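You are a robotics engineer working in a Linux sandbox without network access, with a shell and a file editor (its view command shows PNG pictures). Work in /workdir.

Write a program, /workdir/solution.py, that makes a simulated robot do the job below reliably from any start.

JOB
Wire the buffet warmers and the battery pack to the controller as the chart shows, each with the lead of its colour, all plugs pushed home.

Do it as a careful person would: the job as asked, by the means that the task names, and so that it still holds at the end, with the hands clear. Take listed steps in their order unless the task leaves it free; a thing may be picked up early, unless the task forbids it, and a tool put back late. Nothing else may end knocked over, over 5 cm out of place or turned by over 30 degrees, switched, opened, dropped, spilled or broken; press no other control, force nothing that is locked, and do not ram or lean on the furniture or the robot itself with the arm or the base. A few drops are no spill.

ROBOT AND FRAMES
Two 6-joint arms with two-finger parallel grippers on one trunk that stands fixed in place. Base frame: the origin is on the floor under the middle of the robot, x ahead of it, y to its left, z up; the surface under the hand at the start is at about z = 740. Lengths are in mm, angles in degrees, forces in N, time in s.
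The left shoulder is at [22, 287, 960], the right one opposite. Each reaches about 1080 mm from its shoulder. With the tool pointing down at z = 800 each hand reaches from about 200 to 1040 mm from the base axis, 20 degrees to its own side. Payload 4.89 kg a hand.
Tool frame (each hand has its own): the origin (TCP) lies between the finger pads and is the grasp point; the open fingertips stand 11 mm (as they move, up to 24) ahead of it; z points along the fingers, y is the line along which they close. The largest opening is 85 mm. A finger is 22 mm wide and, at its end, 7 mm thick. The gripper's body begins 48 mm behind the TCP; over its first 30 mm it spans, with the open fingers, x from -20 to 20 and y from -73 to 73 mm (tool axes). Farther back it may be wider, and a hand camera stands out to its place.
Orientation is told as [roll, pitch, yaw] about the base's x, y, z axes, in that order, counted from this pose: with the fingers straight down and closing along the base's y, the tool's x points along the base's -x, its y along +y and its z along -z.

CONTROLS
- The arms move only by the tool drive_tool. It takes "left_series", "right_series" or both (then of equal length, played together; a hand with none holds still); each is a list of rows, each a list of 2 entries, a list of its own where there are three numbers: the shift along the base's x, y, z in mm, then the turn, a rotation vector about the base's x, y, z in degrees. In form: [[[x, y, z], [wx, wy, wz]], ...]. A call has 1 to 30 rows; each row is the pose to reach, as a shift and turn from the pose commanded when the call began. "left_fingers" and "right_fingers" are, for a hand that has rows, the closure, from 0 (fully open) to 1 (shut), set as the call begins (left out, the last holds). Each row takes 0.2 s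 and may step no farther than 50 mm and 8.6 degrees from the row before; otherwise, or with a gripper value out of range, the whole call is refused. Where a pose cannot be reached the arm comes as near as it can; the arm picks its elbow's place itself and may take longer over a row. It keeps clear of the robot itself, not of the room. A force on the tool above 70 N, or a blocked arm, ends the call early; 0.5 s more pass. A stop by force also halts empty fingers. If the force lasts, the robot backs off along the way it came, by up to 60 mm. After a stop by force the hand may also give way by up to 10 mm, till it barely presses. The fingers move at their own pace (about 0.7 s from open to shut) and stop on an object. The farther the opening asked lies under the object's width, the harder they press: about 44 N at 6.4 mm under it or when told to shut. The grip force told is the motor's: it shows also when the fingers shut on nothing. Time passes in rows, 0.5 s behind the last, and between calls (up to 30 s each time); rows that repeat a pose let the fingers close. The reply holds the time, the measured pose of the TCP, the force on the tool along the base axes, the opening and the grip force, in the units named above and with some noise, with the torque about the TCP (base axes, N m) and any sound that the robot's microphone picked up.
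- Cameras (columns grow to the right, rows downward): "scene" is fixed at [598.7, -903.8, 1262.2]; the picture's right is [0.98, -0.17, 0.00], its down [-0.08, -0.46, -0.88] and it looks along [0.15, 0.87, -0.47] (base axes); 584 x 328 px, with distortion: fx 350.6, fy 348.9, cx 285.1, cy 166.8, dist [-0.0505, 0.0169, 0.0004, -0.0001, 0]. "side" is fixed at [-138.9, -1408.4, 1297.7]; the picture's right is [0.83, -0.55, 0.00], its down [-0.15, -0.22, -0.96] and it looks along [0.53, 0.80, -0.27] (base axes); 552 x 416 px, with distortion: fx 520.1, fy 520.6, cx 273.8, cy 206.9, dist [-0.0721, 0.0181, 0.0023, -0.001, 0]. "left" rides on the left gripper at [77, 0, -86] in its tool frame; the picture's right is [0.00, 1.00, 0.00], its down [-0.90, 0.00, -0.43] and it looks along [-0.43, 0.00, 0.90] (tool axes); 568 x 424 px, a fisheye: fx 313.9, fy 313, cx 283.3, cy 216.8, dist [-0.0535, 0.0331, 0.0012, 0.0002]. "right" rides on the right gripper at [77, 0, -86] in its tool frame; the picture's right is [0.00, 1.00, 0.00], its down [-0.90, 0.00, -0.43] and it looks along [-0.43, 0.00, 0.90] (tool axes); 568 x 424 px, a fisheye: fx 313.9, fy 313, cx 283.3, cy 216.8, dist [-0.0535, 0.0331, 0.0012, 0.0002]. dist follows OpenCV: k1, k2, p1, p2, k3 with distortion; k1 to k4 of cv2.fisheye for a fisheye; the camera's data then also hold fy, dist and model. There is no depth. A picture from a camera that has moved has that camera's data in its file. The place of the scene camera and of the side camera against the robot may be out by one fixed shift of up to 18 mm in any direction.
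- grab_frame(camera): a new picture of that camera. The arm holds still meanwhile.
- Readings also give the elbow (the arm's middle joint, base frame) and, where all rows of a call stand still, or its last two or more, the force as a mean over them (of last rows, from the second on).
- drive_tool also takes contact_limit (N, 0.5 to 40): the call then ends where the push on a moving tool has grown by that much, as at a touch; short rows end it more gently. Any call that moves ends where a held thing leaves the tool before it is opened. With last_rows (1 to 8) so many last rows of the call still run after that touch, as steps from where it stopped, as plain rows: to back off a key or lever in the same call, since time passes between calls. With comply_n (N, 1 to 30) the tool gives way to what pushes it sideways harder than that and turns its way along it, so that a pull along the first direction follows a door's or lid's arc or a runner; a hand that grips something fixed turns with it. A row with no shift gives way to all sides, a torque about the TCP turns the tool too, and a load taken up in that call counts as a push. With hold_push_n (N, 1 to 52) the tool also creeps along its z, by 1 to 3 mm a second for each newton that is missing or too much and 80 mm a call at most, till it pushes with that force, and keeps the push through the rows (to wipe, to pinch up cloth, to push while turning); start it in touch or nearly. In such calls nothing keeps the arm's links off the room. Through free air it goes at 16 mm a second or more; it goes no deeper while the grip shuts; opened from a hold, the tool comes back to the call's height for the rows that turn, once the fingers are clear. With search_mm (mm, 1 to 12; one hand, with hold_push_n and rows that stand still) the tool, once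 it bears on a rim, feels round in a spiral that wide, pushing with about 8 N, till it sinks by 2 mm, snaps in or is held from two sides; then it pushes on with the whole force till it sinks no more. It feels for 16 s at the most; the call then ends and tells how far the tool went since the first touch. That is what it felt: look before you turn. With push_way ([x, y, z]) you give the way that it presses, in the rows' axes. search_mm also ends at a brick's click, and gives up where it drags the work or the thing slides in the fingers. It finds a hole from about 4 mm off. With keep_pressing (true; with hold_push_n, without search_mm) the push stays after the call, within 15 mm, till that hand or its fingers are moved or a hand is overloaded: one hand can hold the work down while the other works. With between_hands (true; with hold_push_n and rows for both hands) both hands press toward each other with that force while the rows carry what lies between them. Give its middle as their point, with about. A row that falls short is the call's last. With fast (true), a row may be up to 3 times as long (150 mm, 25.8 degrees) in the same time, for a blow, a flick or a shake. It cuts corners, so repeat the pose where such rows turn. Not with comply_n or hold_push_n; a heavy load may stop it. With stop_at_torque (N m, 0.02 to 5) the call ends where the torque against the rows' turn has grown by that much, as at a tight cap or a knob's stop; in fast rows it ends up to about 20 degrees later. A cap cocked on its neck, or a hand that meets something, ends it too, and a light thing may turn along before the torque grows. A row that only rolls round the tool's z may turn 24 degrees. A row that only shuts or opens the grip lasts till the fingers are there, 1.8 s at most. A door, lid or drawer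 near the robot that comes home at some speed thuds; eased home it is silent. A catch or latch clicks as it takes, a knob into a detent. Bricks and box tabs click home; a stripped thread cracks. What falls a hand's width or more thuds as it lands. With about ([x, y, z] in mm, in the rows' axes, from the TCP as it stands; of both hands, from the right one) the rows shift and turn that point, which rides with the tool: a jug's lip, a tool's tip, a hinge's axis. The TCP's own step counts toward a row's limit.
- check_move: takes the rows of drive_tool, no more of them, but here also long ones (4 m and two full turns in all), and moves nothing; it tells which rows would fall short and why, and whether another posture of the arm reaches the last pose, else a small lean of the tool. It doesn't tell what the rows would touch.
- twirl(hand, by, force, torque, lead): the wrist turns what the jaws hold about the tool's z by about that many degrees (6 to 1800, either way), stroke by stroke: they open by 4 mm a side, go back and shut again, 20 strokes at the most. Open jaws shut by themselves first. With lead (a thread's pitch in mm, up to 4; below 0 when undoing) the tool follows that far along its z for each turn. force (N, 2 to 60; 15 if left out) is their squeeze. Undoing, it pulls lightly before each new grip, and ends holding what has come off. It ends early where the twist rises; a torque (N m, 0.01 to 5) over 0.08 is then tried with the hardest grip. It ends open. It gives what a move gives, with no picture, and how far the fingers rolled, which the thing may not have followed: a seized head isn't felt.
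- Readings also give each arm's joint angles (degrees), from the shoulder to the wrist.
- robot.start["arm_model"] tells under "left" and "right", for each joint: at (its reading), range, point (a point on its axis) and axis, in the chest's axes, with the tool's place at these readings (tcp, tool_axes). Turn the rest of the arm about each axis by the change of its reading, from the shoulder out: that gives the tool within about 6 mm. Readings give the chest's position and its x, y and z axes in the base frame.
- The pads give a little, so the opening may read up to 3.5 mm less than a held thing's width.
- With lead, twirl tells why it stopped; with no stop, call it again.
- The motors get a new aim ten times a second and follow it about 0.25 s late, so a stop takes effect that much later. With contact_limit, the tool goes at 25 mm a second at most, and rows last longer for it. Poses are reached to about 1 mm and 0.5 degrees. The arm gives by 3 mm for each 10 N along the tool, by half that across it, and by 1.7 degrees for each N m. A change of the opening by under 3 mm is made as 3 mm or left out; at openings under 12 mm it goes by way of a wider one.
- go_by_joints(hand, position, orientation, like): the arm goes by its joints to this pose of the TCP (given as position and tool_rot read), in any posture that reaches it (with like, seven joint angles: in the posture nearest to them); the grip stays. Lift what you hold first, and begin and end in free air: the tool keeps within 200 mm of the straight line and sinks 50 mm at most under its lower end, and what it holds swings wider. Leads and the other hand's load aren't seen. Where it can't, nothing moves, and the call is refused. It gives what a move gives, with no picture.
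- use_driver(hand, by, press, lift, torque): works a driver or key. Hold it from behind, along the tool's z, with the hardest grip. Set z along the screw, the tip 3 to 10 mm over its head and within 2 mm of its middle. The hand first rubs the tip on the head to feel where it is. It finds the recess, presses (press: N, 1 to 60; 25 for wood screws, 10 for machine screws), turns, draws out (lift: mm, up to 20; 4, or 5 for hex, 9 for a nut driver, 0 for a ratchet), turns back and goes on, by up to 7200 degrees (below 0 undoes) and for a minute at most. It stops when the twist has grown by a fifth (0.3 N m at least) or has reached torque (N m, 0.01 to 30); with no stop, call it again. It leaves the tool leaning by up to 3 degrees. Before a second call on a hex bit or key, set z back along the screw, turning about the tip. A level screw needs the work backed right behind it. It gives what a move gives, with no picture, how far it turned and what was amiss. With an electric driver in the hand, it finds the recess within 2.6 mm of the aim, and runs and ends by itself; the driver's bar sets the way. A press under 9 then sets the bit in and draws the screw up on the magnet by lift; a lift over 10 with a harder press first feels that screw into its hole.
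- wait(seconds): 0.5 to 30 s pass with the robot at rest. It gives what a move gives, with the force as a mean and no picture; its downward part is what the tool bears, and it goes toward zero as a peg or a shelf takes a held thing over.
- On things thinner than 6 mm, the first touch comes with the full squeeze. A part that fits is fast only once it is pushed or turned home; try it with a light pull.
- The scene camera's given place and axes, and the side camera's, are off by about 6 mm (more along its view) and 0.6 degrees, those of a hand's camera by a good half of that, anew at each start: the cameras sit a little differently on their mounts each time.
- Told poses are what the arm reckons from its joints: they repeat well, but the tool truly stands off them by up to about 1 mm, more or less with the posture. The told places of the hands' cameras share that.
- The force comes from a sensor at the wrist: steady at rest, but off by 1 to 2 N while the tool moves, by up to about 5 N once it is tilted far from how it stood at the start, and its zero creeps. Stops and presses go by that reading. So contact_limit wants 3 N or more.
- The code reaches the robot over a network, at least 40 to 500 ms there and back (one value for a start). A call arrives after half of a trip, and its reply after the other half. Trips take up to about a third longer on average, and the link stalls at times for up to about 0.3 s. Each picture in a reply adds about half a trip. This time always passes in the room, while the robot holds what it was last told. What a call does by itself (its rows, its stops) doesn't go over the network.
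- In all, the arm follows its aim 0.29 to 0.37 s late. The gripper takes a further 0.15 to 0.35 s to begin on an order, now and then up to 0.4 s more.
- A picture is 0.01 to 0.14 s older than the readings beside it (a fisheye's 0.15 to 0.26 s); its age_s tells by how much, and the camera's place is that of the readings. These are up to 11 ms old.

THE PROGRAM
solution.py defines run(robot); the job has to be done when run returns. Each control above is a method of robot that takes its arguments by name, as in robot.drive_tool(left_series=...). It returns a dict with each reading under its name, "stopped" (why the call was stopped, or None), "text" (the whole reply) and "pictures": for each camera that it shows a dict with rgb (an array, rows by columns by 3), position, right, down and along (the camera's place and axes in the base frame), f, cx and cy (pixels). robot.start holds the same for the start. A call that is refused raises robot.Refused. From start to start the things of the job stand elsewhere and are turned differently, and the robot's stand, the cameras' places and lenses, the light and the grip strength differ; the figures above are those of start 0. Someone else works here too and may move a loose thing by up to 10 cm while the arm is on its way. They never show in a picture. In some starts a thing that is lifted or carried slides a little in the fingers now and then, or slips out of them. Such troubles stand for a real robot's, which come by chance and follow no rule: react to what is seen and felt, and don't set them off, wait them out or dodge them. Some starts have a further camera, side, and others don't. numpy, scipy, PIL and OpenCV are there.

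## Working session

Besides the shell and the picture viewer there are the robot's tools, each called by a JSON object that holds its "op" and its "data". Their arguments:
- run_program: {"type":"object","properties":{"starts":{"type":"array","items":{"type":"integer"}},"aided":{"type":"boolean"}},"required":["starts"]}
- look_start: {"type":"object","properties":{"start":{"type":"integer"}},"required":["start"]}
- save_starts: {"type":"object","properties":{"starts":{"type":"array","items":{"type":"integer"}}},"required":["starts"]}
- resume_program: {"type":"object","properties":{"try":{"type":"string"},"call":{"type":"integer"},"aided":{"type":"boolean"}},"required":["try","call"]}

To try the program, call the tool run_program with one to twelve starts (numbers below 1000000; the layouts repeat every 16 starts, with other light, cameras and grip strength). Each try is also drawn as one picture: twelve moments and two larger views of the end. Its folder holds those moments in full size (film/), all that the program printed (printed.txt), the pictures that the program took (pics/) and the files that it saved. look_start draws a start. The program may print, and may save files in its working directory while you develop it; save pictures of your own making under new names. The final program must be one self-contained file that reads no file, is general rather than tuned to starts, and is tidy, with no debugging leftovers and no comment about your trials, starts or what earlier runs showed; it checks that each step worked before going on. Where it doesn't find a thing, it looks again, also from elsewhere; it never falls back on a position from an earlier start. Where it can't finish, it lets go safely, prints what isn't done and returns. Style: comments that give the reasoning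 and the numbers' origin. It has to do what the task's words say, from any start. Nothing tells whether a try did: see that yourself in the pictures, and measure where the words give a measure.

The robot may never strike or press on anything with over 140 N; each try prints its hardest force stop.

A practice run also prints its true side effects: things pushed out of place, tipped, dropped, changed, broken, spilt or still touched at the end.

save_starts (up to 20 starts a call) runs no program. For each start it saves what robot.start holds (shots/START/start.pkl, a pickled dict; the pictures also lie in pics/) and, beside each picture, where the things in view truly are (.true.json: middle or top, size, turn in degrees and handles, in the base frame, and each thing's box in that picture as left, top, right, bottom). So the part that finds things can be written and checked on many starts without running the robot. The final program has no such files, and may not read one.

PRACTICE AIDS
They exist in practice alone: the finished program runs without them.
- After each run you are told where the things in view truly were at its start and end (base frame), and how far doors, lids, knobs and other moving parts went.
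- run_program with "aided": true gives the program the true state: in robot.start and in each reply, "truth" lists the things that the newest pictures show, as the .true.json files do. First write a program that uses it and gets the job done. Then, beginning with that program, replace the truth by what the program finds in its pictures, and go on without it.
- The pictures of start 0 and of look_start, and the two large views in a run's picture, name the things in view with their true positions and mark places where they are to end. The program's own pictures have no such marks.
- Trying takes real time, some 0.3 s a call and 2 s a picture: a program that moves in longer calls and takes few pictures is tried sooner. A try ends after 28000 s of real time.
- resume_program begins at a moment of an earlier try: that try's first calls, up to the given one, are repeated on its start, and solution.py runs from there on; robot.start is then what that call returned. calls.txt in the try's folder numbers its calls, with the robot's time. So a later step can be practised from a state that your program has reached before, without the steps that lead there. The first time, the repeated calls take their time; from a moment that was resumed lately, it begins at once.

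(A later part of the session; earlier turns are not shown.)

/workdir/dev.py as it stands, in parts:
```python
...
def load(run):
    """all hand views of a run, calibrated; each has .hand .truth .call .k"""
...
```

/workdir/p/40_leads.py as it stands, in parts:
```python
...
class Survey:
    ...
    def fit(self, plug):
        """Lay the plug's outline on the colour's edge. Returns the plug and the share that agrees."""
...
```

View /workdir/v/a.png

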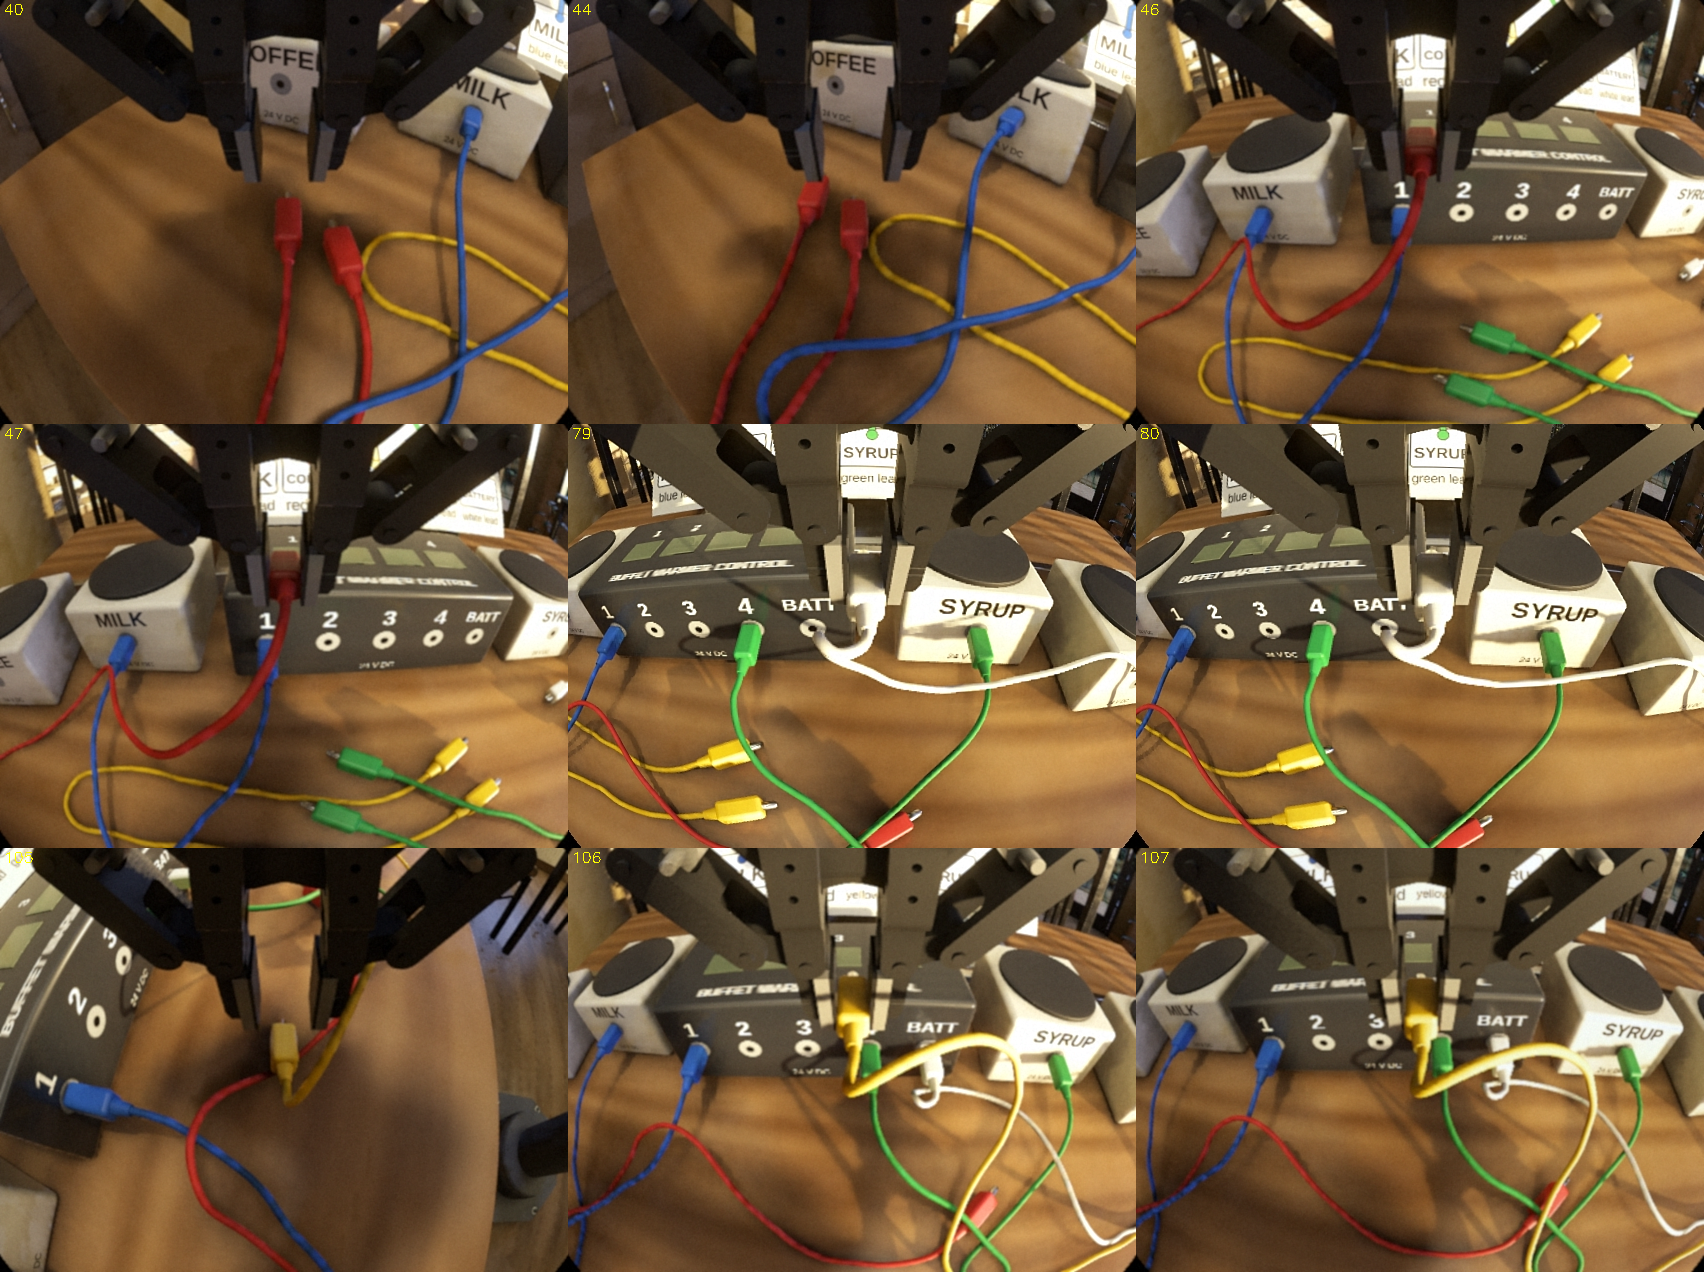

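```bash
cd /workdir && cat > ins.py <<'E'
import sys,pickle,re,numpy as np
from scipy.spatial.transform import Rotation as R
np.set_printoptions(suppress=True,precision=1,linewidth=200)
for run in sys.argv[1:]:
    c=pickle.load(open(f'runs/{run}/calls.pkl','rb')); L=open(f'runs/{run}/log.txt').read().splitlines(); print(run)
    for l in L:
        m=re.match(r'\[c(\d+) p(\d+)\] (\w+) (.*)',l)
        if not m: continue
        k=int(m[1])
        if m[3]=='PLAN': col=m[4].split()[0]; hand=m[4].split()[5]
        if m[3]=='refit': fit=np.array(eval(m[4])); k0=k
        if m[3]=='PUSHED':
            def tp(k):
                X=c[k][2]; P=[np.array(t['centre']) for t in X.get('truth',[]) if t['name']==col+' plug']; p=np.array(X[hand+'_position'])
                if not P: return np.full(3,np.nan),np.full(3,np.nan)
                q=min(P,key=lambda q:np.linalg.norm(q-p)); A=R.from_euler('xyz',X[hand+'_tool_rot'],degrees=True).as_matrix()@np.diag([-1,1,-1]); return q,(q-p)@A
            kg=next(j for j in range(k0,k) if c[j][1].get(hand+'_fingers')==1.0)
            kp=max(j for j in range(k0,k) if c[j][0]=='grab_frame')+2
            print(k,col[:3],hand[0],m[4].split()[4][:4],*[w[0] for w in m[4].split()[5:7]],'fit z,p,r',fit[[2,4,5]],'true z',tp(k0-1)[0][2],tp(kg)[0][2],'inhand',tp(kg)[1],tp(kp)[1],'pre z',tp(kp)[0][2],'lean',-c[kp][2][hand+'_tool_rot'][1],m[4].split(maxsplit=7)[7])
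print([t for t in c[kp][2]['truth'] if 'plug' in t['name']][0])
E
python ins.py 015_start0 015_start2 015_start19
```

```text
015_start0
50 red r cont F T fit z,p,r [747.1   0.1   2.5] true z 747.0 747.0 inhand [-1.9  0.6 20.2] [-0.7  0.  20.1] pre z 782.0 lean 13.7 [0.5, 0.5, 0.5] [-16.9, -1.3, 1.2]
73 red l warm F T fit z,p,r [748.8   0.3 -24.4] true z 749.0 751.0 inhand [-0.9  0.2 17.9] [-0.9 -0.  17.8] pre z 784.0 lean 12.8 [3.2, -0.3, -1.3] [-14.3, -4.2, -2.0]
128 whi r cont F T fit z,p,r [748.    0.   -4.2] true z 747.0 747.0 inhand [-1.2  0.3 23.1] [-0.9  0.3 23.2] pre z 782.0 lean 26.4 [0.5, -0.2, 0.4] [-15.1, -2.9, 1.3]
166 whi r batt F T fit z,p,r [748.3  -1.9   9.5] true z 747.0 747.0 inhand [ 0.6 -0.5 19.6] [ 0.9  0.2 19.1] pre z 783.0 lean 13.4 [2.9, 0.1, 0.1] [-15.9, -2.9, 0.9]
204 gre r cont F T fit z,p,r [746.1   0.1  -3.4] true z 747.0 747.0 inhand [-1.2  0.6 20.9] [-0.3  0.  20.7] pre z 782.0 lean 16.4 [1.5, 0.5, 0.0] [-21.3, -2.3, 1.7]
242 gre r warm F T fit z,p,r [746.2   0.6  -3.8] true z 747.0 747.0 inhand [-0.6 -0.  20.3] [ 0.4 -0.3 20.3] pre z 782.0 lean 15.1 [1.3, 0.4, 0.1] [-19.2, -1.4, 2.8]
280 blu l cont F T fit z,p,r [747.2  -0.   -5.8] true z 747.0 747.0 inhand [-0.3  0.1 20.4] [-0.9  0.2 20.9] pre z 781.0 lean 15.3 [2.2, 0.3, 0.2] [-10.9, 0.1, 2.3]
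343 blu l warm F F fit z,p,r [756.1 -31.4  40.3] true z 757.0 752.0 inhand [-6.1  0.1 20.1] [-6.2  0.5 20.5] pre z 780.0 lean 26.1 [-8.6, -0.5, -2.7] [0.8, -1.1, -3.1]
350 blu l warm T T fit z,p,r [756.1 -31.4  40.3] true z 757.0 752.0 inhand [-6.1  0.1 20.1] [-5.8 -0.2 20.1] pre z 780.0 lean 25.8 [5.7, -1.8, 0.2] [-3.5, -0.9, 1.3]
387 yel r warm F T fit z,p,r [747.3  -3.1   2.8] true z 747.0 747.0 inhand [ 0.8 -0.6 22.2] [ 1.4 -0.2 21.9] pre z 782.0 lean 22.8 [1.9, 0.6, 0.7] [-17.7, 1.8, 2.5]
409 yel r cont F T fit z,p,r [747.5   1.8   1.4] true z 747.0 747.0 inhand [-0.1  0.3 20.5] [-0.4  0.2 21. ] pre z 781.0 lean 16.8 [0.7, 0.6, 0.4] [-22.7, -1.8, 1.8]
015_start2
47 blu l cont F T fit z,p,r [746.1  -0.1  -2.3] true z 747.0 747.0 inhand [-1.8  0.5 20.4] [-2.8  0.1 20.6] pre z 782.0 lean 15.1 [1.8, -0.1, -0.1] [-20.9, 2.5, 2.4]
69 blu l warm F T fit z,p,r [746.1   1.9   3.5] true z 747.0 747.0 inhand [-0.5 -0.6 20.1] [-1.6  0.4 20.1] pre z 782.0 lean 17.4 [2.6, -0.3, -0.1] [-18.4, 1.0, 1.8]
142 red l cont F F fit z,p,r [747.5  -3.1   0. ] true z 748.0 750.0 inhand [-7.3 -0.2 21.5] [-7.2 -0.5 21.2] pre z 785.0 lean 22.9 [-3.8, -0.8, -0.3] [0.5, 0.6, -2.0]
149 red l cont T F fit z,p,r [747.5  -3.1   0. ] true z 748.0 750.0 inhand [-7.3 -0.2 21.5] [-7.1  0.2 21.6] pre z 785.0 lean 23.1 [15.8, 0.6, -0.4] [-3.5, 1.3, 2.4]
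189 gre l cont F T fit z,p,r [745.8   2.4   1. ] true z 747.0 747.0 inhand [-2.1 -0.7 20.5] [-2.2 -0.9 20.4] pre z 782.0 lean 17.8 [2.4, -0.9, -0.2] [-13.4, -1.3, 0.7]
211 gre r warm F T fit z,p,r [747.3  -2.   -3.1] true z 747.0 747.0 inhand [-1.8  0.  20.2] [-2.1  0.2 20.7] pre z 782.0 lean 14.2 [-0.6, -0.2, 0.3] [-18.3, -1.8, 3.7]
270 whi r cont F F fit z,p,r [748.2  -1.5  -6. ] true z 747.0 747.0 inhand [ 0.3  0.3 20.2] [ 1.1 -0.3 21.7] pre z 778.0 lean 18.8 [-5.1, -0.5, 0.1] [-0.8, -0.9, 1.2]
277 whi r cont T T fit z,p,r [748.2  -1.5  -6. ] true z 747.0 747.0 inhand [ 0.3  0.3 20.2] [ 1.6 -0.7 22.2] pre z 777.0 lean 18.5 [2.1, -1.5, 4.8] [-5.0, -0.1, 3.1]
316 whi r batt F T fit z,p,r [748.3  -1.2  -1.1] true z 747.0 747.0 inhand [-0.7 -0.2 19.9] [-1.5  0.3 20.2] pre z 780.0 lean 15.4 [-0.5, -0.1, 1.9] [-17.2, 0.7, 8.2]
355 yel r warm F T fit z,p,r [746.2  -0.6  -3.2] true z 747.0 747.0 inhand [-2.1 -0.2 20.7] [-1.5 -0.2 20.2] pre z 782.0 lean 14.5 [1.8, 0.2, -0.5] [-16.8, -1.6, 2.4]
377 yel l cont F F fit z,p,r [752.  -14.7   1.7] true z 752.0 752.0 inhand [-1.3  0.3 19.2] [-2.2 -0.3 19.5] pre z 781.0 lean 14.4 [-6.6, 0.1, 2.4] [2.1, 0.4, 3.4]
384 yel l cont T F fit z,p,r [752.  -14.7   1.7] true z 752.0 752.0 inhand [-1.3  0.3 19.2] [-1.6 -0.3 20.1] pre z 780.0 lean 14.7 [11.8, 4.1, 6.1] [-2.8, 1.2, 1.5]
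411 yel l cont F T fit z,p,r [747.8   2.5 -11.5] true z 747.0 747.0 inhand [-0.9 -0.3 19.3] [-0.4 -0.4 19. ] pre z 782.0 lean 13.2 [2.7, -0.4, -0.3] [-15.5, 0.9, 1.3]
449 red l warm F T fit z,p,r [745.8   3.2   4.9] true z 747.0 747.0 inhand [-0.7 -0.4 20.6] [-2.3  0.  20.7] pre z 782.0 lean 18.8 [7.5, -0.4, -0.4] [-6.8, -2.8, 0.6]
472 red l cont F T fit z,p,r [746.3   5.4  -0.5] true z 749.0 749.0 inhand [-2.4  0.6 19.2] [-2.4 -0.1 19.3] pre z 783.0 lean 13.9 [1.7, -0.4, -2.5] [-11.2, 0.0, -3.3]
015_start19
51 blu l cont F T fit z,p,r [746.5  -0.7  -5.5] true z 747.0 747.0 inhand [-0.3  0.8 20.1] [-0.8  0.3 20.5] pre z 782.0 lean 14.4 [2.9, 0.6, 0.0] [-15.6, 3.3, 2.3]
73 blu l warm F T fit z,p,r [746.3   0.3  -0.3] true z 747.0 747.0 inhand [-1.6 -0.3 21.1] [-2.   0.1 21.3] pre z 782.0 lean 14.7 [2.0, -0.1, 0.2] [-18.8, -0.2, 3.9]
110 red r cont F T fit z,p,r [746.8   1.7   4.1] true z 747.0 747.0 inhand [-0.6 -0.1 21. ] [-0.5 -0.4 20.6] pre z 783.0 lean 16.5 [2.2, 0.5, 0.4] [-16.2, -3.7, 1.5]
133 red l warm F T fit z,p,r [746.7  -1.   -4.3] true z 747.0 747.0 inhand [-1.9 -0.7 20.8] [-1.6 -0.  21.3] pre z 782.0 lean 14.5 [1.3, 0.1, 0.1] [-19.2, 0.3, 3.4]
171 whi r batt F T fit z,p,r [747.2   3.6   1.5] true z 747.0 747.0 inhand [-1.8  0.6 21.7] [-1.7  0.2 21.7] pre z 782.0 lean 18.2 [0.2, -0.1, -0.1] [-17.7, -0.9, 2.9]
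193 whi r cont F T fit z,p,r [747.9  -0.8   2.6] true z 747.0 747.0 inhand [-1.1  0.6 20.9] [-0.8  0.5 20.6] pre z 782.0 lean 14.1 [3.1, -1.0, 0.1] [-16.1, -6.1, 2.4]
229 gre r cont F T fit z,p,r [747.2  -0.2  -1.5] true z 747.0 747.0 inhand [ 0.   0.5 20.6] [-0.4 -0.  20.4] pre z 782.0 lean 14.7 [-0.2, -0.3, 0.1] [-17.6, -2.9, 3.9]
251 gre r warm F T fit z,p,r [746.4   0.2  -1.4] true z 747.0 747.0 inhand [-1.2  0.  20.8] [-0.9 -0.3 20.6] pre z 782.0 lean 14.5 [2.3, 0.0, 0.3] [-17.9, -4.0, 2.6]
289 yel l cont F T fit z,p,r [747.2  -0.4  -3. ] true z 747.0 747.0 inhand [-5.2  0.7 23.5] [-6.4 -0.7 23. ] pre z 783.0 lean 21.7 [13.4, -0.9, -0.2] [-12.2, -0.4, -0.6]
317 yel r warm F T fit z,p,r [751.4 -12.1   5.2] true z 751.0 751.0 inhand [-0.9  0.2 22.9] [-0.9  0.7 22.3] pre z 782.0 lean 24.6 [0.5, -0.4, 1.7] [-16.5, -4.2, 2.8]
{'name': 'red plug', 'centre': [820.0, 75.0, 782.0], 'size': [14.0, 14.0, 50.0], 'yaw': 73.0, 'tilt': 90, 'foot_top_z': [775.0, 789.0]}
```

```bash
cd /workdir && cat > tr.py <<'E'
import sys,pickle,numpy as np
c=pickle.load(open(f'runs/{sys.argv[1]}/calls.pkl','rb'))
for k in eval(sys.argv[2]):
    L=c[k][2]; h='left' if 'left_series' in c[k][1] else 'right'
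    if h+'_position' not in L: continue
    t=min([t for t in L.get('truth',[]) if t['name']==sys.argv[3]+' plug'],key=lambda t:np.linalg.norm(np.array(t['centre'])-L[h+'_position']),default=None)
    if t: print(k,t['centre'],t.get('tilt'),t.get('foot_top_z'),'| tool',L[h+'_position'],L[h+'_tool_rot'][1],L[h+'_contact_force'],L[h+'_wrist_torque'])
E
python tr.py 015_start2 "[129,132,141,142,144,149]" red; python tr.py 015_start2 "[260,269,270,272,276,277]" white;python tr.py 015_start2 "[371,376,377,379,384]" yellow; python tr.py 015_start0 "[72,73,342,343,349,350]" blue; grep -v -e '  \. ' -e seen runs/015_start0/log.txt | cut -c1-190 | grep -E 'find|SETB|PLAN' | head -32
```

```text
132 [759.0, 329.0, 871.0] 83 [861.0, 881.0] | tool [747.7, 319.4, 887.9] -23.0 [0.8, 1.4, -1.4] [-0.14, 0.03, -0.03]
141 [869.0, 126.0, 785.0] 83 [775.0, 795.0] | tool [854.1, 126.6, 801.7] -22.9 [0.5, 1.1, -0.7] [-0.15, 0.04, -0.06]
142 [880.0, 126.0, 785.0] 82 [775.0, 795.0] | tool [865.4, 125.8, 801.9] -22.1 [0.5, 0.6, -2.0] [-0.17, -0.18, -0.08]
144 [856.0, 126.0, 785.0] 82 [774.0, 795.0] | tool [840.8, 126.1, 801.6] -21.9 [1.0, 2.0, -0.9] [-0.25, 0.08, -0.1]
149 [881.0, 126.0, 785.0] 81 [775.0, 796.0] | tool [884.3, 126.2, 803.7] -13.0 [-3.5, 1.3, 2.4] [-0.07, 0.09, -0.03]
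260 [769.0, -137.0, 870.0] 89 [862.0, 877.0] | tool [773.0, -133.6, 889.1] -17.0 [-0.7, -0.4, -0.3] [0.05, -0.12, 0.02]
269 [864.0, -12.0, 778.0] 92 [770.0, 785.0] | tool [858.0, -12.1, 798.9] -18.8 [0.5, -0.1, 1.2] [0.02, 0.12, -0.01]
270 [874.0, -11.0, 778.0] 90 [771.0, 785.0] | tool [868.6, -10.9, 799.2] -17.4 [-0.8, -0.9, 1.2] [0.06, 0.09, -0.01]
272 [849.0, -13.0, 778.0] 90 [771.0, 785.0] | tool [844.0, -13.0, 799.6] -17.5 [0.5, -0.1, 1.3] [0.03, 0.12, 0.01]
276 [870.0, -12.0, 777.0] 91 [770.0, 785.0] | tool [864.4, -11.8, 798.6] -18.5 [-0.1, -0.7, 1.4] [0.1, 0.05, 0.01]
277 [883.0, -12.0, 783.0] 87 [775.0, 791.0] | tool [884.3, -11.1, 804.8] -7.7 [-5.0, -0.1, 3.1] [0.0, 0.07, -0.01]
371 [781.0, 106.0, 752.0] 76 [738.0, 765.0] | tool [780.4, 107.1, 771.2] 0.3 [0.1, 0.0, 0.5] [0.0, 0.01, 0.03]
376 [859.0, 77.0, 781.0] 90 [773.0, 788.0] | tool [852.0, 76.6, 799.3] -14.4 [0.0, 2.1, -1.0] [-0.29, -0.05, -0.09]
377 [867.0, 78.0, 782.0] 89 [775.0, 790.0] | tool [860.3, 77.6, 801.8] -14.1 [2.1, 0.4, 3.4] [-0.13, -0.08, -0.07]
379 [841.0, 75.0, 780.0] 89 [772.0, 787.0] | tool [834.7, 74.6, 799.3] -14.3 [1.2, 1.4, -1.2] [-0.17, 0.13, -0.04]
384 [881.0, 83.0, 786.0] 79 [774.0, 799.0] | tool [882.1, 82.0, 806.1] -4.1 [-2.8, 1.2, 1.5] [-0.12, -0.15, -0.17]
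72 [746.0, 189.0, 747.0] 90 [740.0, 754.0] | tool [837.8, 323.6, 799.5] -12.0 [-14.1, -3.7, -1.7] [0.02, 0.19, 0.03]
73 [746.0, 189.0, 747.0] 90 [740.0, 754.0] | tool [840.4, 323.8, 799.7] -12.1 [-14.3, -4.2, -2.0] [0.01, 0.18, 0.06]
342 [875.0, 188.0, 780.0] 102 [768.0, 792.0] | tool [860.4, 187.5, 795.7] -26.1 [-0.4, -1.1, -0.8] [0.12, -0.12, 0.09]
343 [880.0, 187.0, 777.0] 102 [766.0, 789.0] | tool [866.8, 187.1, 793.5] -24.8 [0.8, -1.1, -3.1] [0.09, 0.13, 0.06]
349 [870.0, 188.0, 780.0] 100 [768.0, 791.0] | tool [856.0, 188.2, 795.6] -25.8 [-0.3, -1.0, -0.5] [0.11, -0.09, 0.1]
350 [885.0, 186.0, 780.0] 95 [771.0, 790.0] | tool [879.2, 186.0, 797.5] -14.8 [-3.5, -0.9, 1.3] [0.15, 0.07, 0.04]
[c33 p19] find red [713.2, -301.8, 746.3] [712.5, -301.9, 747.4, 75.4, -1.3, 1.6, 100.0] [672.2, -291.7, 747.1, 75.6, -1.0, 3.7, 100.0]
[c33 p19] PLAN red plug in the controller right 0.0 [711.1, -307.4, 766.3, 75.4, 13.7] 26.0 15.0 0.0 True [700.0, 279.5, 108.4]
[c61 p25] find red [700.0, 279.5, 746.6] [704.7, 301.0, 748.7, 89.0, -1.8, -8.3, 89.9]
[c61 p25] PLAN red plug in the warmer left 0.0 [704.6, 295.9, 766.3, 89.0, 13.2] 26.0 15.0 0.0 True None
[c93 p36] find blue [745.5, 188.3, 747.7] [706.3, 174.5, 747.1, -73.6, -0.9, -3.9, 92.0]
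[c93 p36] PLAN blue plug in the controller left 2.0 [705.5, 177.2, 766.3, -73.6, 14.1] 26.0 15.0 0.0 True [745.0, 384.5, 97.4]
[c105 p37] SETBACK blue the hand was held up on its way
[c112 p40] find white [809.2, -139.2, 747.0] [809.1, -139.1, 748.2, 60.8, 0.6, -4.9, 99.0] [772.4, -119.0, 748.2, 60.4, 0.1, -2.5, 97.0]
[c112 p40] PLAN white plug in the controller right 1.7 [804.0, -148.1, 766.9, 60.8, 26.6] 26.0 26.0 0.0 True [730.0, -530.5, -97.6]
[c138 p46] find white [730.0, -530.5, 746.6]
[c154 p55] find white [710.2, -607.7, 748.3] [710.2, -607.9, 748.3, -133.9, -1.6, 9.7, 89.7]
[c154 p55] PLAN white plug in the battery right 0.0 [713.8, -604.1, 766.3, -133.9, 13.4] 26.0 15.0 0.0 True None
[c186 p66] find green [699.7, 30.2, 748.3] [740.2, 41.2, 747.0, 104.2, 1.2, 0.8, 100.0] [699.4, 30.8, 746.9, 104.5, 1.2, -2.3, 99.0]
[c186 p66] PLAN green plug in the controller right 0.0 [701.1, 24.3, 766.5, 104.5, 16.2] 26.0 15.0 0.0 True [745.0, -289.2, -100.4]
[c214 p72] find green [745.0, -289.2, 746.6]
[c230 p81] find green [748.2, -281.4, 746.5] [748.2, -281.2, 746.4, -62.8, 0.2, -2.4, 100.0]
[c230 p81] PLAN green plug in the warmer right 0.0 [745.3, -275.5, 766.4, -62.8, 15.2] 26.0 15.0 0.0 True None
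[c262 p92] find blue [745.7, 188.3, 747.4] [745.9, 188.5, 747.4, -61.7, 0.3, -7.3, 99.0] [707.0, 172.2, 747.4, -65.1, -0.6, -8.9, 99.0]
[c262 p92] PLAN blue plug in the controller left 0.3 [743.0, 194.0, 766.5, -61.7, 15.3] 26.0 15.0 0.0 True [745.0, 385.8, 97.6]
[c290 p98] find blue [745.0, 385.8, 746.6]
[c306 p107] find blue [811.4, 285.3, 756.1] [811.4, 285.3, 755.9, -160.4, 30.7, 8.4, 75.4]
[c306 p107] PLAN blue plug in the warmer left 4.3 [766.6, 266.9, 789.4, 31.9, 0.0] 18.0 0.0 46.0 False None
[c316 p107] SETBACK blue the hand was held up on its way
[c332 p116] find blue [824.5, 280.1, 750.1] [813.3, 279.2, 756.6, 18.6, -31.9, 39.3, 86.5]
[c332 p116] PLAN blue plug in the warmer left 2.7 [814.1, 279.5, 773.1, 18.6, -5.9] 20.0 26.0 0.0 True None
[c370 p128] find yellow [804.5, -50.0, 747.0] [846.3, -46.7, 747.8, -85.8, 0.2, 1.3, 88.2] [803.3, -48.6, 750.6, -89.7, 7.3, 2.1, 74.2]
[c370 p128] PLAN yellow plug in the warmer right 0.0 [803.3, -40.4, 767.9, -89.7, 22.3] 26.0 15.0 0.0 True [700.0, 10.8, 97.2]
[c397 p134] find yellow [700.0, 10.8, 746.6] [693.6, 21.3, 747.8, 61.9, 1.7, 0.8, 100.0]
[c397 p134] PLAN yellow plug in the controller right 0.0 [690.4, 15.4, 766.6, 61.9, 16.7] 26.0 15.0 0.0 True None
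```

```bash
cd /workdir && wc -l p/*.py && cat p/10_base.py
```

```text
  306 p/10_base.py
   42 p/20_colour.py
  150 p/30_sockets.py
  245 p/40_leads.py
  105 p/50_chart.py
   75 p/60_grasp.py
  236 p/70_job.py
  317 p/80_wiring.py
   33 p/collect.py
   36 p/dev_footer.py
 1545 total
import copy
import itertools
from collections import Counter, namedtuple

import cv2
import numpy as np
from scipy import ndimage
from scipy.optimize import least_squares
from scipy.sparse.csgraph import connected_components, dijkstra
from scipy.spatial import cKDTree
from scipy.spatial.transform import Rotation

HANDS = ("left", "right")
SIDE = {"left": 1.0, "right": -1.0}
UP = np.array([0.0, 0.0, 1.0])
TOOL_DOWN = np.diag([-1.0, 1.0, -1.0])

# The gripper and its camera, from the robot's description (mm, degrees).
FULL_OPENING = 85.0
FINGER_TIP = 23.0           # ahead of the TCP at openings of 14 to 30 mm
FINGER_HALF_WIDTH = 11.0
FINGER_THICKNESS = 7.0
CAMERA_PLACE = np.array([77.0, 0.0, -86.0])
CAMERA_LEAN = 25.5          # the camera looks this far toward the fingers


# ---------------------------------------------------------------- geometry
# The jaws always close level, so a pose is (x, y, z, heading, tilt): the fingers
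# point down and lean by the tilt toward the heading, and the camera trails behind.

def unit(v):
    return v / (np.linalg.norm(v, axis=-1, keepdims=True) + 1e-12)


def way(heading):
    return np.array([np.cos(np.radians(heading)), np.sin(np.radians(heading)), 0.0])


def heading_of(v):
    return float(np.degrees(np.arctan2(v[1], v[0])))


def wrapped(angle):
    return (angle + 180.0) % 360.0 - 180.0


def frame(heading, pitch=0.0, roll=0.0):
    """Axes (ahead, left, up) as columns; a positive pitch raises the nose."""
    return Rotation.from_euler("ZYX", [heading, -pitch, roll], degrees=True).as_matrix()


def tool_axes(pose):
    return frame(pose[3], pose[4]) @ TOOL_DOWN


def pose_for(point, heading, tilt, carried=(0.0, 0.0, 0.0)):
    """The pose that puts `carried`, a point of the tool frame, at `point`."""
    axes = frame(heading, tilt) @ TOOL_DOWN
    return np.r_[np.asarray(point, float) - axes @ carried, heading, tilt]


def shifted(pose, shift):
    return np.r_[pose[:3] + shift, pose[3:]]


def corners(*ranges):
    return np.array(list(itertools.product(*ranges)), float)


class Arm:
    """Closed-form reach of one arm, with its lengths taken from the arm model."""

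    def __init__(self, start, hand):
        model = start["arm_model"][hand]
        chest = np.array(start["chest axes"])
        points = np.array(model["point"]) @ chest + start["chest position"]
        axes = np.array(model["axis"]) @ chest
        tcp = np.array(model["tcp"]) @ chest + start["chest position"]
        normal = axes[1] * np.sign(np.cross(tcp - points[0], axes[1])[2])
        self.base = points[0]
        self.offset = (points[5] - self.base) @ normal
        self.length = sum(np.linalg.norm(np.cross(points[k + 1] - points[k], normal)) for k in (2, 3))
        self.wrist_link = abs((points[6] - points[5]) @ axes[5])
        self.hand_length = abs((tcp - points[5]) @ axes[6])

    def _wrist(self, pose):
        return pose[:3] - self.hand_length * tool_axes(pose)[:, 2] - self.base

    def plane(self, pose):
        """Heading of the upright plane in which the upper arm and the forearm lie."""
        wrist = self._wrist(pose)
        return heading_of(wrist) - np.degrees(np.arcsin(np.clip(self.offset / np.hypot(*wrist[:2]), -1, 1)))

    def unwound(self, pose):
        """The same pose, its heading counted so that the last joint stays in range."""
        plane = self.plane(pose)
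        return np.r_[pose[:3], plane + wrapped(pose[3] - plane), pose[4]]

    def spare(self, pose):
        """Reach left over in mm; negative where the pose should not be asked for."""
        plane = self.plane(pose)
        normal, axes = way(plane + 90), tool_axes(pose)
        link = unit(np.cross(axes[:, 2], normal))
        if -axes[:, 0] @ link < np.cos(np.radians(168)):    # the last joint ends at 175
            return -100.0
        span = np.linalg.norm(self._wrist(pose) - self.offset * normal - self.wrist_link * link)
        return self.length - 12.0 - span    # 12 mm short of straight bends the elbow by 20


# ---------------------------------------------------------------- pictures

class View:
    """One picture of a hand's fisheye camera, with the hand's pose at that moment."""

    def __init__(self, picture, tcp, axes, opening):
        self.rgb = np.ascontiguousarray(picture["rgb"], np.uint8)
        self.tcp, self.tool, self.opening = tcp, axes, opening
        self.focal = np.array([picture["f"], picture["fy"]])
        self.middle = np.array([picture["cx"], picture["cy"]])
        self.lens = np.r_[picture["dist"][3::-1], 1.0]
        u, _, vt = np.linalg.svd(np.array([picture["right"], picture["down"], picture["along"]]).T)
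        self.place, self.axes = np.array(picture["position"], float), u @ vt

    def corrected(self, mount):
        """With the mount's error applied: a shift and a turn in the camera's own axes."""
        view = copy.copy(self)
        view.place = self.place + self.axes @ mount[:3]
        view.axes = self.axes @ Rotation.from_rotvec(mount[3:], degrees=True).as_matrix()
        return view

    def project(self, points):
        q = (points - self.place) @ self.axes
        off = np.hypot(q[..., 0], q[..., 1]) + 1e-9
        angle = np.arctan2(off, q[..., 2])
        radius = angle * np.polyval(self.lens, angle * angle)
        return q[..., :2] * (radius / off)[..., None] * self.focal + self.middle

    def rays(self, pixels):
        flat = (pixels - self.middle) / self.focal
        radius = np.linalg.norm(flat, axis=-1, keepdims=True) + 1e-12
        angle = radius
        for _ in range(8):
            angle = radius / np.polyval(self.lens, angle * angle)
        return np.concatenate([flat * np.sin(angle) / radius, np.cos(angle)], -1) @ self.axes.T

    def on_level(self, pixels, z):
        rays = self.rays(pixels)
        return self.place + rays * (z - self.place[2]) / np.minimum(rays[..., 2:], -1e-3)

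    def scale(self, points):
        """Pixels per mm at these points."""
        return self.focal[0] / np.linalg.norm(points - self.place, axis=-1)

    def sample(self, image, points, outside=0.0):
        return read_pixels(image, self.project(points), outside)

    def outline(self, blocks):
        """Mask of convex blocks, each given by its corners."""
        mask = np.zeros(self.rgb.shape[:2], np.uint8)
        share = np.linspace(0, 1, 7)[:, None, None, None]
        for block in blocks:
            # The lens bends straight edges, so points between the corners are drawn too.
            points = (block[:, None] * share + block[None] * (1 - share)).reshape(-1, 3)
            points = points[unit(points - self.place) @ self.axes[:, 2] > 0.1]
            if len(points) > 2:
                cv2.fillConvexPoly(mask, cv2.convexHull(np.round(self.project(points)).astype(np.int32)), 1)
        return mask > 0

    def hand_mask(self):
        """Where the own pads, links and palm fill the picture (traced from its pictures)."""
        gap = self.opening / 2
        tip = 22.0 - 13.0 * (self.opening / FULL_OPENING) ** 2.5
        blocks = [corners((-21, 21), (-45, 45), (-90, -63))]
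        for side in (1, -1):
            pad = corners((-12, 12), (gap, gap + 8), (tip - 40, tip))
            back = np.vstack([corners((-8, 8), (gap + 7, gap + 15), (tip - 8,)),
                              corners((-13, 13), (gap, gap + 25), (tip - 42,))])
            links = np.vstack([corners((-19, 19), (gap, gap + 32), (tip - 41,)), corners((-19, 19), (6, 80), (-82,))])
            blocks += [block * (1, side, 1) for block in (pad, back, links)]
        return self.outline([block @ self.tool.T + self.tcp for block in blocks])


def read_pixels(image, pixels, outside=0.0):
    return ndimage.map_coordinates(image, [pixels[..., 1], pixels[..., 0]], output=np.float32, order=1, cval=outside)


def find_mount(views):
    """The camera's error on its mount, from pictures of the room in differing poses.

    Two rays to the same speck must meet. The mount is the shift and turn for which
    they miss least. Returns it with the standard error of its shift (mm).
    """
    sift, specks = cv2.SIFT_create(contrastThreshold=0.02), []
    for view in views:
        free = cv2.erode(np.uint8(~view.hand_mask()), np.ones((15, 15), np.uint8))
        spots, looks = sift.detectAndCompute(cv2.cvtColor(view.rgb, cv2.COLOR_RGB2GRAY), free)
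        specks.append((view.rays(np.array([s.pt for s in spots]).reshape(-1, 2)) @ view.axes, looks))
    pairs = [(i, j, specks[i][0][best.queryIdx], specks[j][0][best.trainIdx])
             for i, j in itertools.combinations(range(len(views)), 2)
             if min(len(specks[i][0]), len(specks[j][0])) > 1
             and np.linalg.norm(views[i].place - views[j].place) > 30
             for best, second in cv2.BFMatcher().knnMatch(specks[i][1], specks[j][1], k=2)
             if best.distance < 0.75 * second.distance]
    if len(pairs) < 100:
        return np.zeros(6), np.inf
    first, second, rays_a, rays_b = (np.array(column) for column in zip(*pairs))
    told_axes, told_places = np.array([v.axes for v in views]), np.array([v.place for v in views])

    def misses(mount):
        axes = told_axes @ Rotation.from_rotvec(mount[3:], degrees=True).as_matrix()
        places = told_places + told_axes @ mount[:3]
        a, b = np.einsum("nij,nj->ni", axes[first], rays_a), np.einsum("nij,nj->ni", axes[second], rays_b)
        base = places[second] - places[first]
        across_a, across_b = np.cross(base, a), np.cross(base, b)
        return views[0].focal[0] * (across_a * b).sum(1) / np.sqrt((across_a ** 2 + across_b ** 2).sum(1))

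    mount = np.zeros(6)
    for gate in (20.0, 8.0, 3.0, 1.5):      # pixels; false matches drop out step by step
        kept = abs(misses(mount)) < gate
        if kept.sum() < 50:
            return np.zeros(6), np.inf
        fit = least_squares(lambda m: misses(m)[kept], mount, loss="cauchy", f_scale=gate / 4)
        mount = fit.x
    return mount, np.sqrt(np.trace(np.linalg.pinv(fit.jac.T @ fit.jac)[:3, :3])) * np.std(fit.fun)


# ---------------------------------------------------------------- the robot

class Rig:
    """The robot's controls in terms of absolute poses."""

    def __init__(self, robot):
        self.robot, self.reading = robot, robot.start
        self.arms = {hand: Arm(robot.start, hand) for hand in HANDS}
        self.mounts = {hand: np.zeros(6) for hand in HANDS}
        self.sounds = Counter()     # a plug snaps as it goes home, and pops as it comes out

    def place(self, hand):
        return np.array(self.reading[hand + "_position"], float)

    def axes(self, hand):
        return Rotation.from_euler("xyz", self.reading[hand + "_tool_rot"], degrees=True).as_matrix() @ TOOL_DOWN

    def pose(self, hand):
        _, pitch, yaw = self.reading[hand + "_tool_rot"]
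        return np.r_[self.place(hand), yaw, -pitch]

    def force(self, hand):
        return np.array(self.reading[hand + "_contact_force"], float)

    def opening(self, hand):
        return float(self.reading[hand + "_gripper_width"])

    def view(self, hand, picture):
        return View(picture, self.place(hand), self.axes(hand), self.opening(hand)).corrected(self.mounts[hand])

    def look(self, hand):
        return self.view(hand, self.robot.grab_frame(camera=hand)["pictures"][hand])

    def drive(self, **arguments):
        """Returns whether the call ran to its end."""
        self.reading = self.robot.drive_tool(**arguments)
        heard = "".join(line for line in self.reading["text"].splitlines() if line.startswith("heard"))
        self.sounds.update({sound: heard.count(sound) for sound in ("snap", "pop")})
        return not self.reading["stopped"]

    def move_both(self, goals, step=40.0, opening=None, settle=3, eased=False, **options):
        """Straight moves of one or both hands; `step` is mm per row.

        The arm lags by up to 0.37 s and a picture by 0.26 s more, so `settle` rows of
        standing still follow where the next thing is a picture or a precise reading.
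        An eased move starts and ends slowly, so that what hangs from the hand doesn't swing.
        """
        paths = {h: (self.arms[h].unwound(self.pose(h)), self.arms[h].unwound(np.asarray(goal, float)))
                 for h, goal in goals.items()}
        count = max(max(np.linalg.norm((b - a)[:3]) / step, np.linalg.norm((b - a)[3:]) / 7.0, 1.0)
                    for a, b in paths.values())
        shares = np.r_[np.linspace(0, 1, int(np.ceil(1.5 * count + 5 if eased else count)) + 1)[1:], np.ones(settle)]
        if eased:
            shares = shares ** 2 * (3 - 2 * shares)
        if len(shares) > 30:
            halfway = {h: (a + b) / 2 for h, (a, b) in paths.items()}
            return (self.move_both(halfway, step, opening, 0, eased, **options)
                    and all(np.linalg.norm(self.place(h) - halfway[h][:3]) < 20 for h in goals)
                    and self.move_both(goals, step, None, settle, eased, **options))
        for hand, (a, b) in paths.items():
            poses = a + shares[:, None] * (b - a)
            turns = Rotation.from_matrix([tool_axes(p) @ self.axes(hand).T for p in poses]).as_rotvec(degrees=True)
            options[hand + "_series"] = np.stack([poses[:, :3] - a[:3], turns], 1).tolist()
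            if opening is not None:
                options[hand + "_fingers"] = 1.0 - opening / FULL_OPENING
        return self.drive(**options)

    def move(self, hand, goal, **options):
        return self.move_both({hand: goal}, **options)

    def nudge(self, hand, shift=(0.0, 0.0, 0.0), rows=1, settle=2, **options):
        """Shift the aim, not the measured pose: under load the arm gives and the two differ."""
        shares = np.r_[np.arange(1, rows + 1) / rows, np.ones(settle)]
        options[hand + "_series"] = [[(share * np.asarray(shift)).tolist(), [0.0, 0.0, 0.0]] for share in shares]
        return self.drive(**options)

    def grip(self, hand, opening):
        """Set the jaws and wait out their delay of up to 0.75 s. Returns the opening."""
        self.nudge(hand, settle=5, **{hand + "_fingers": 1.0 - opening / FULL_OPENING})
        return self.opening(hand)
```

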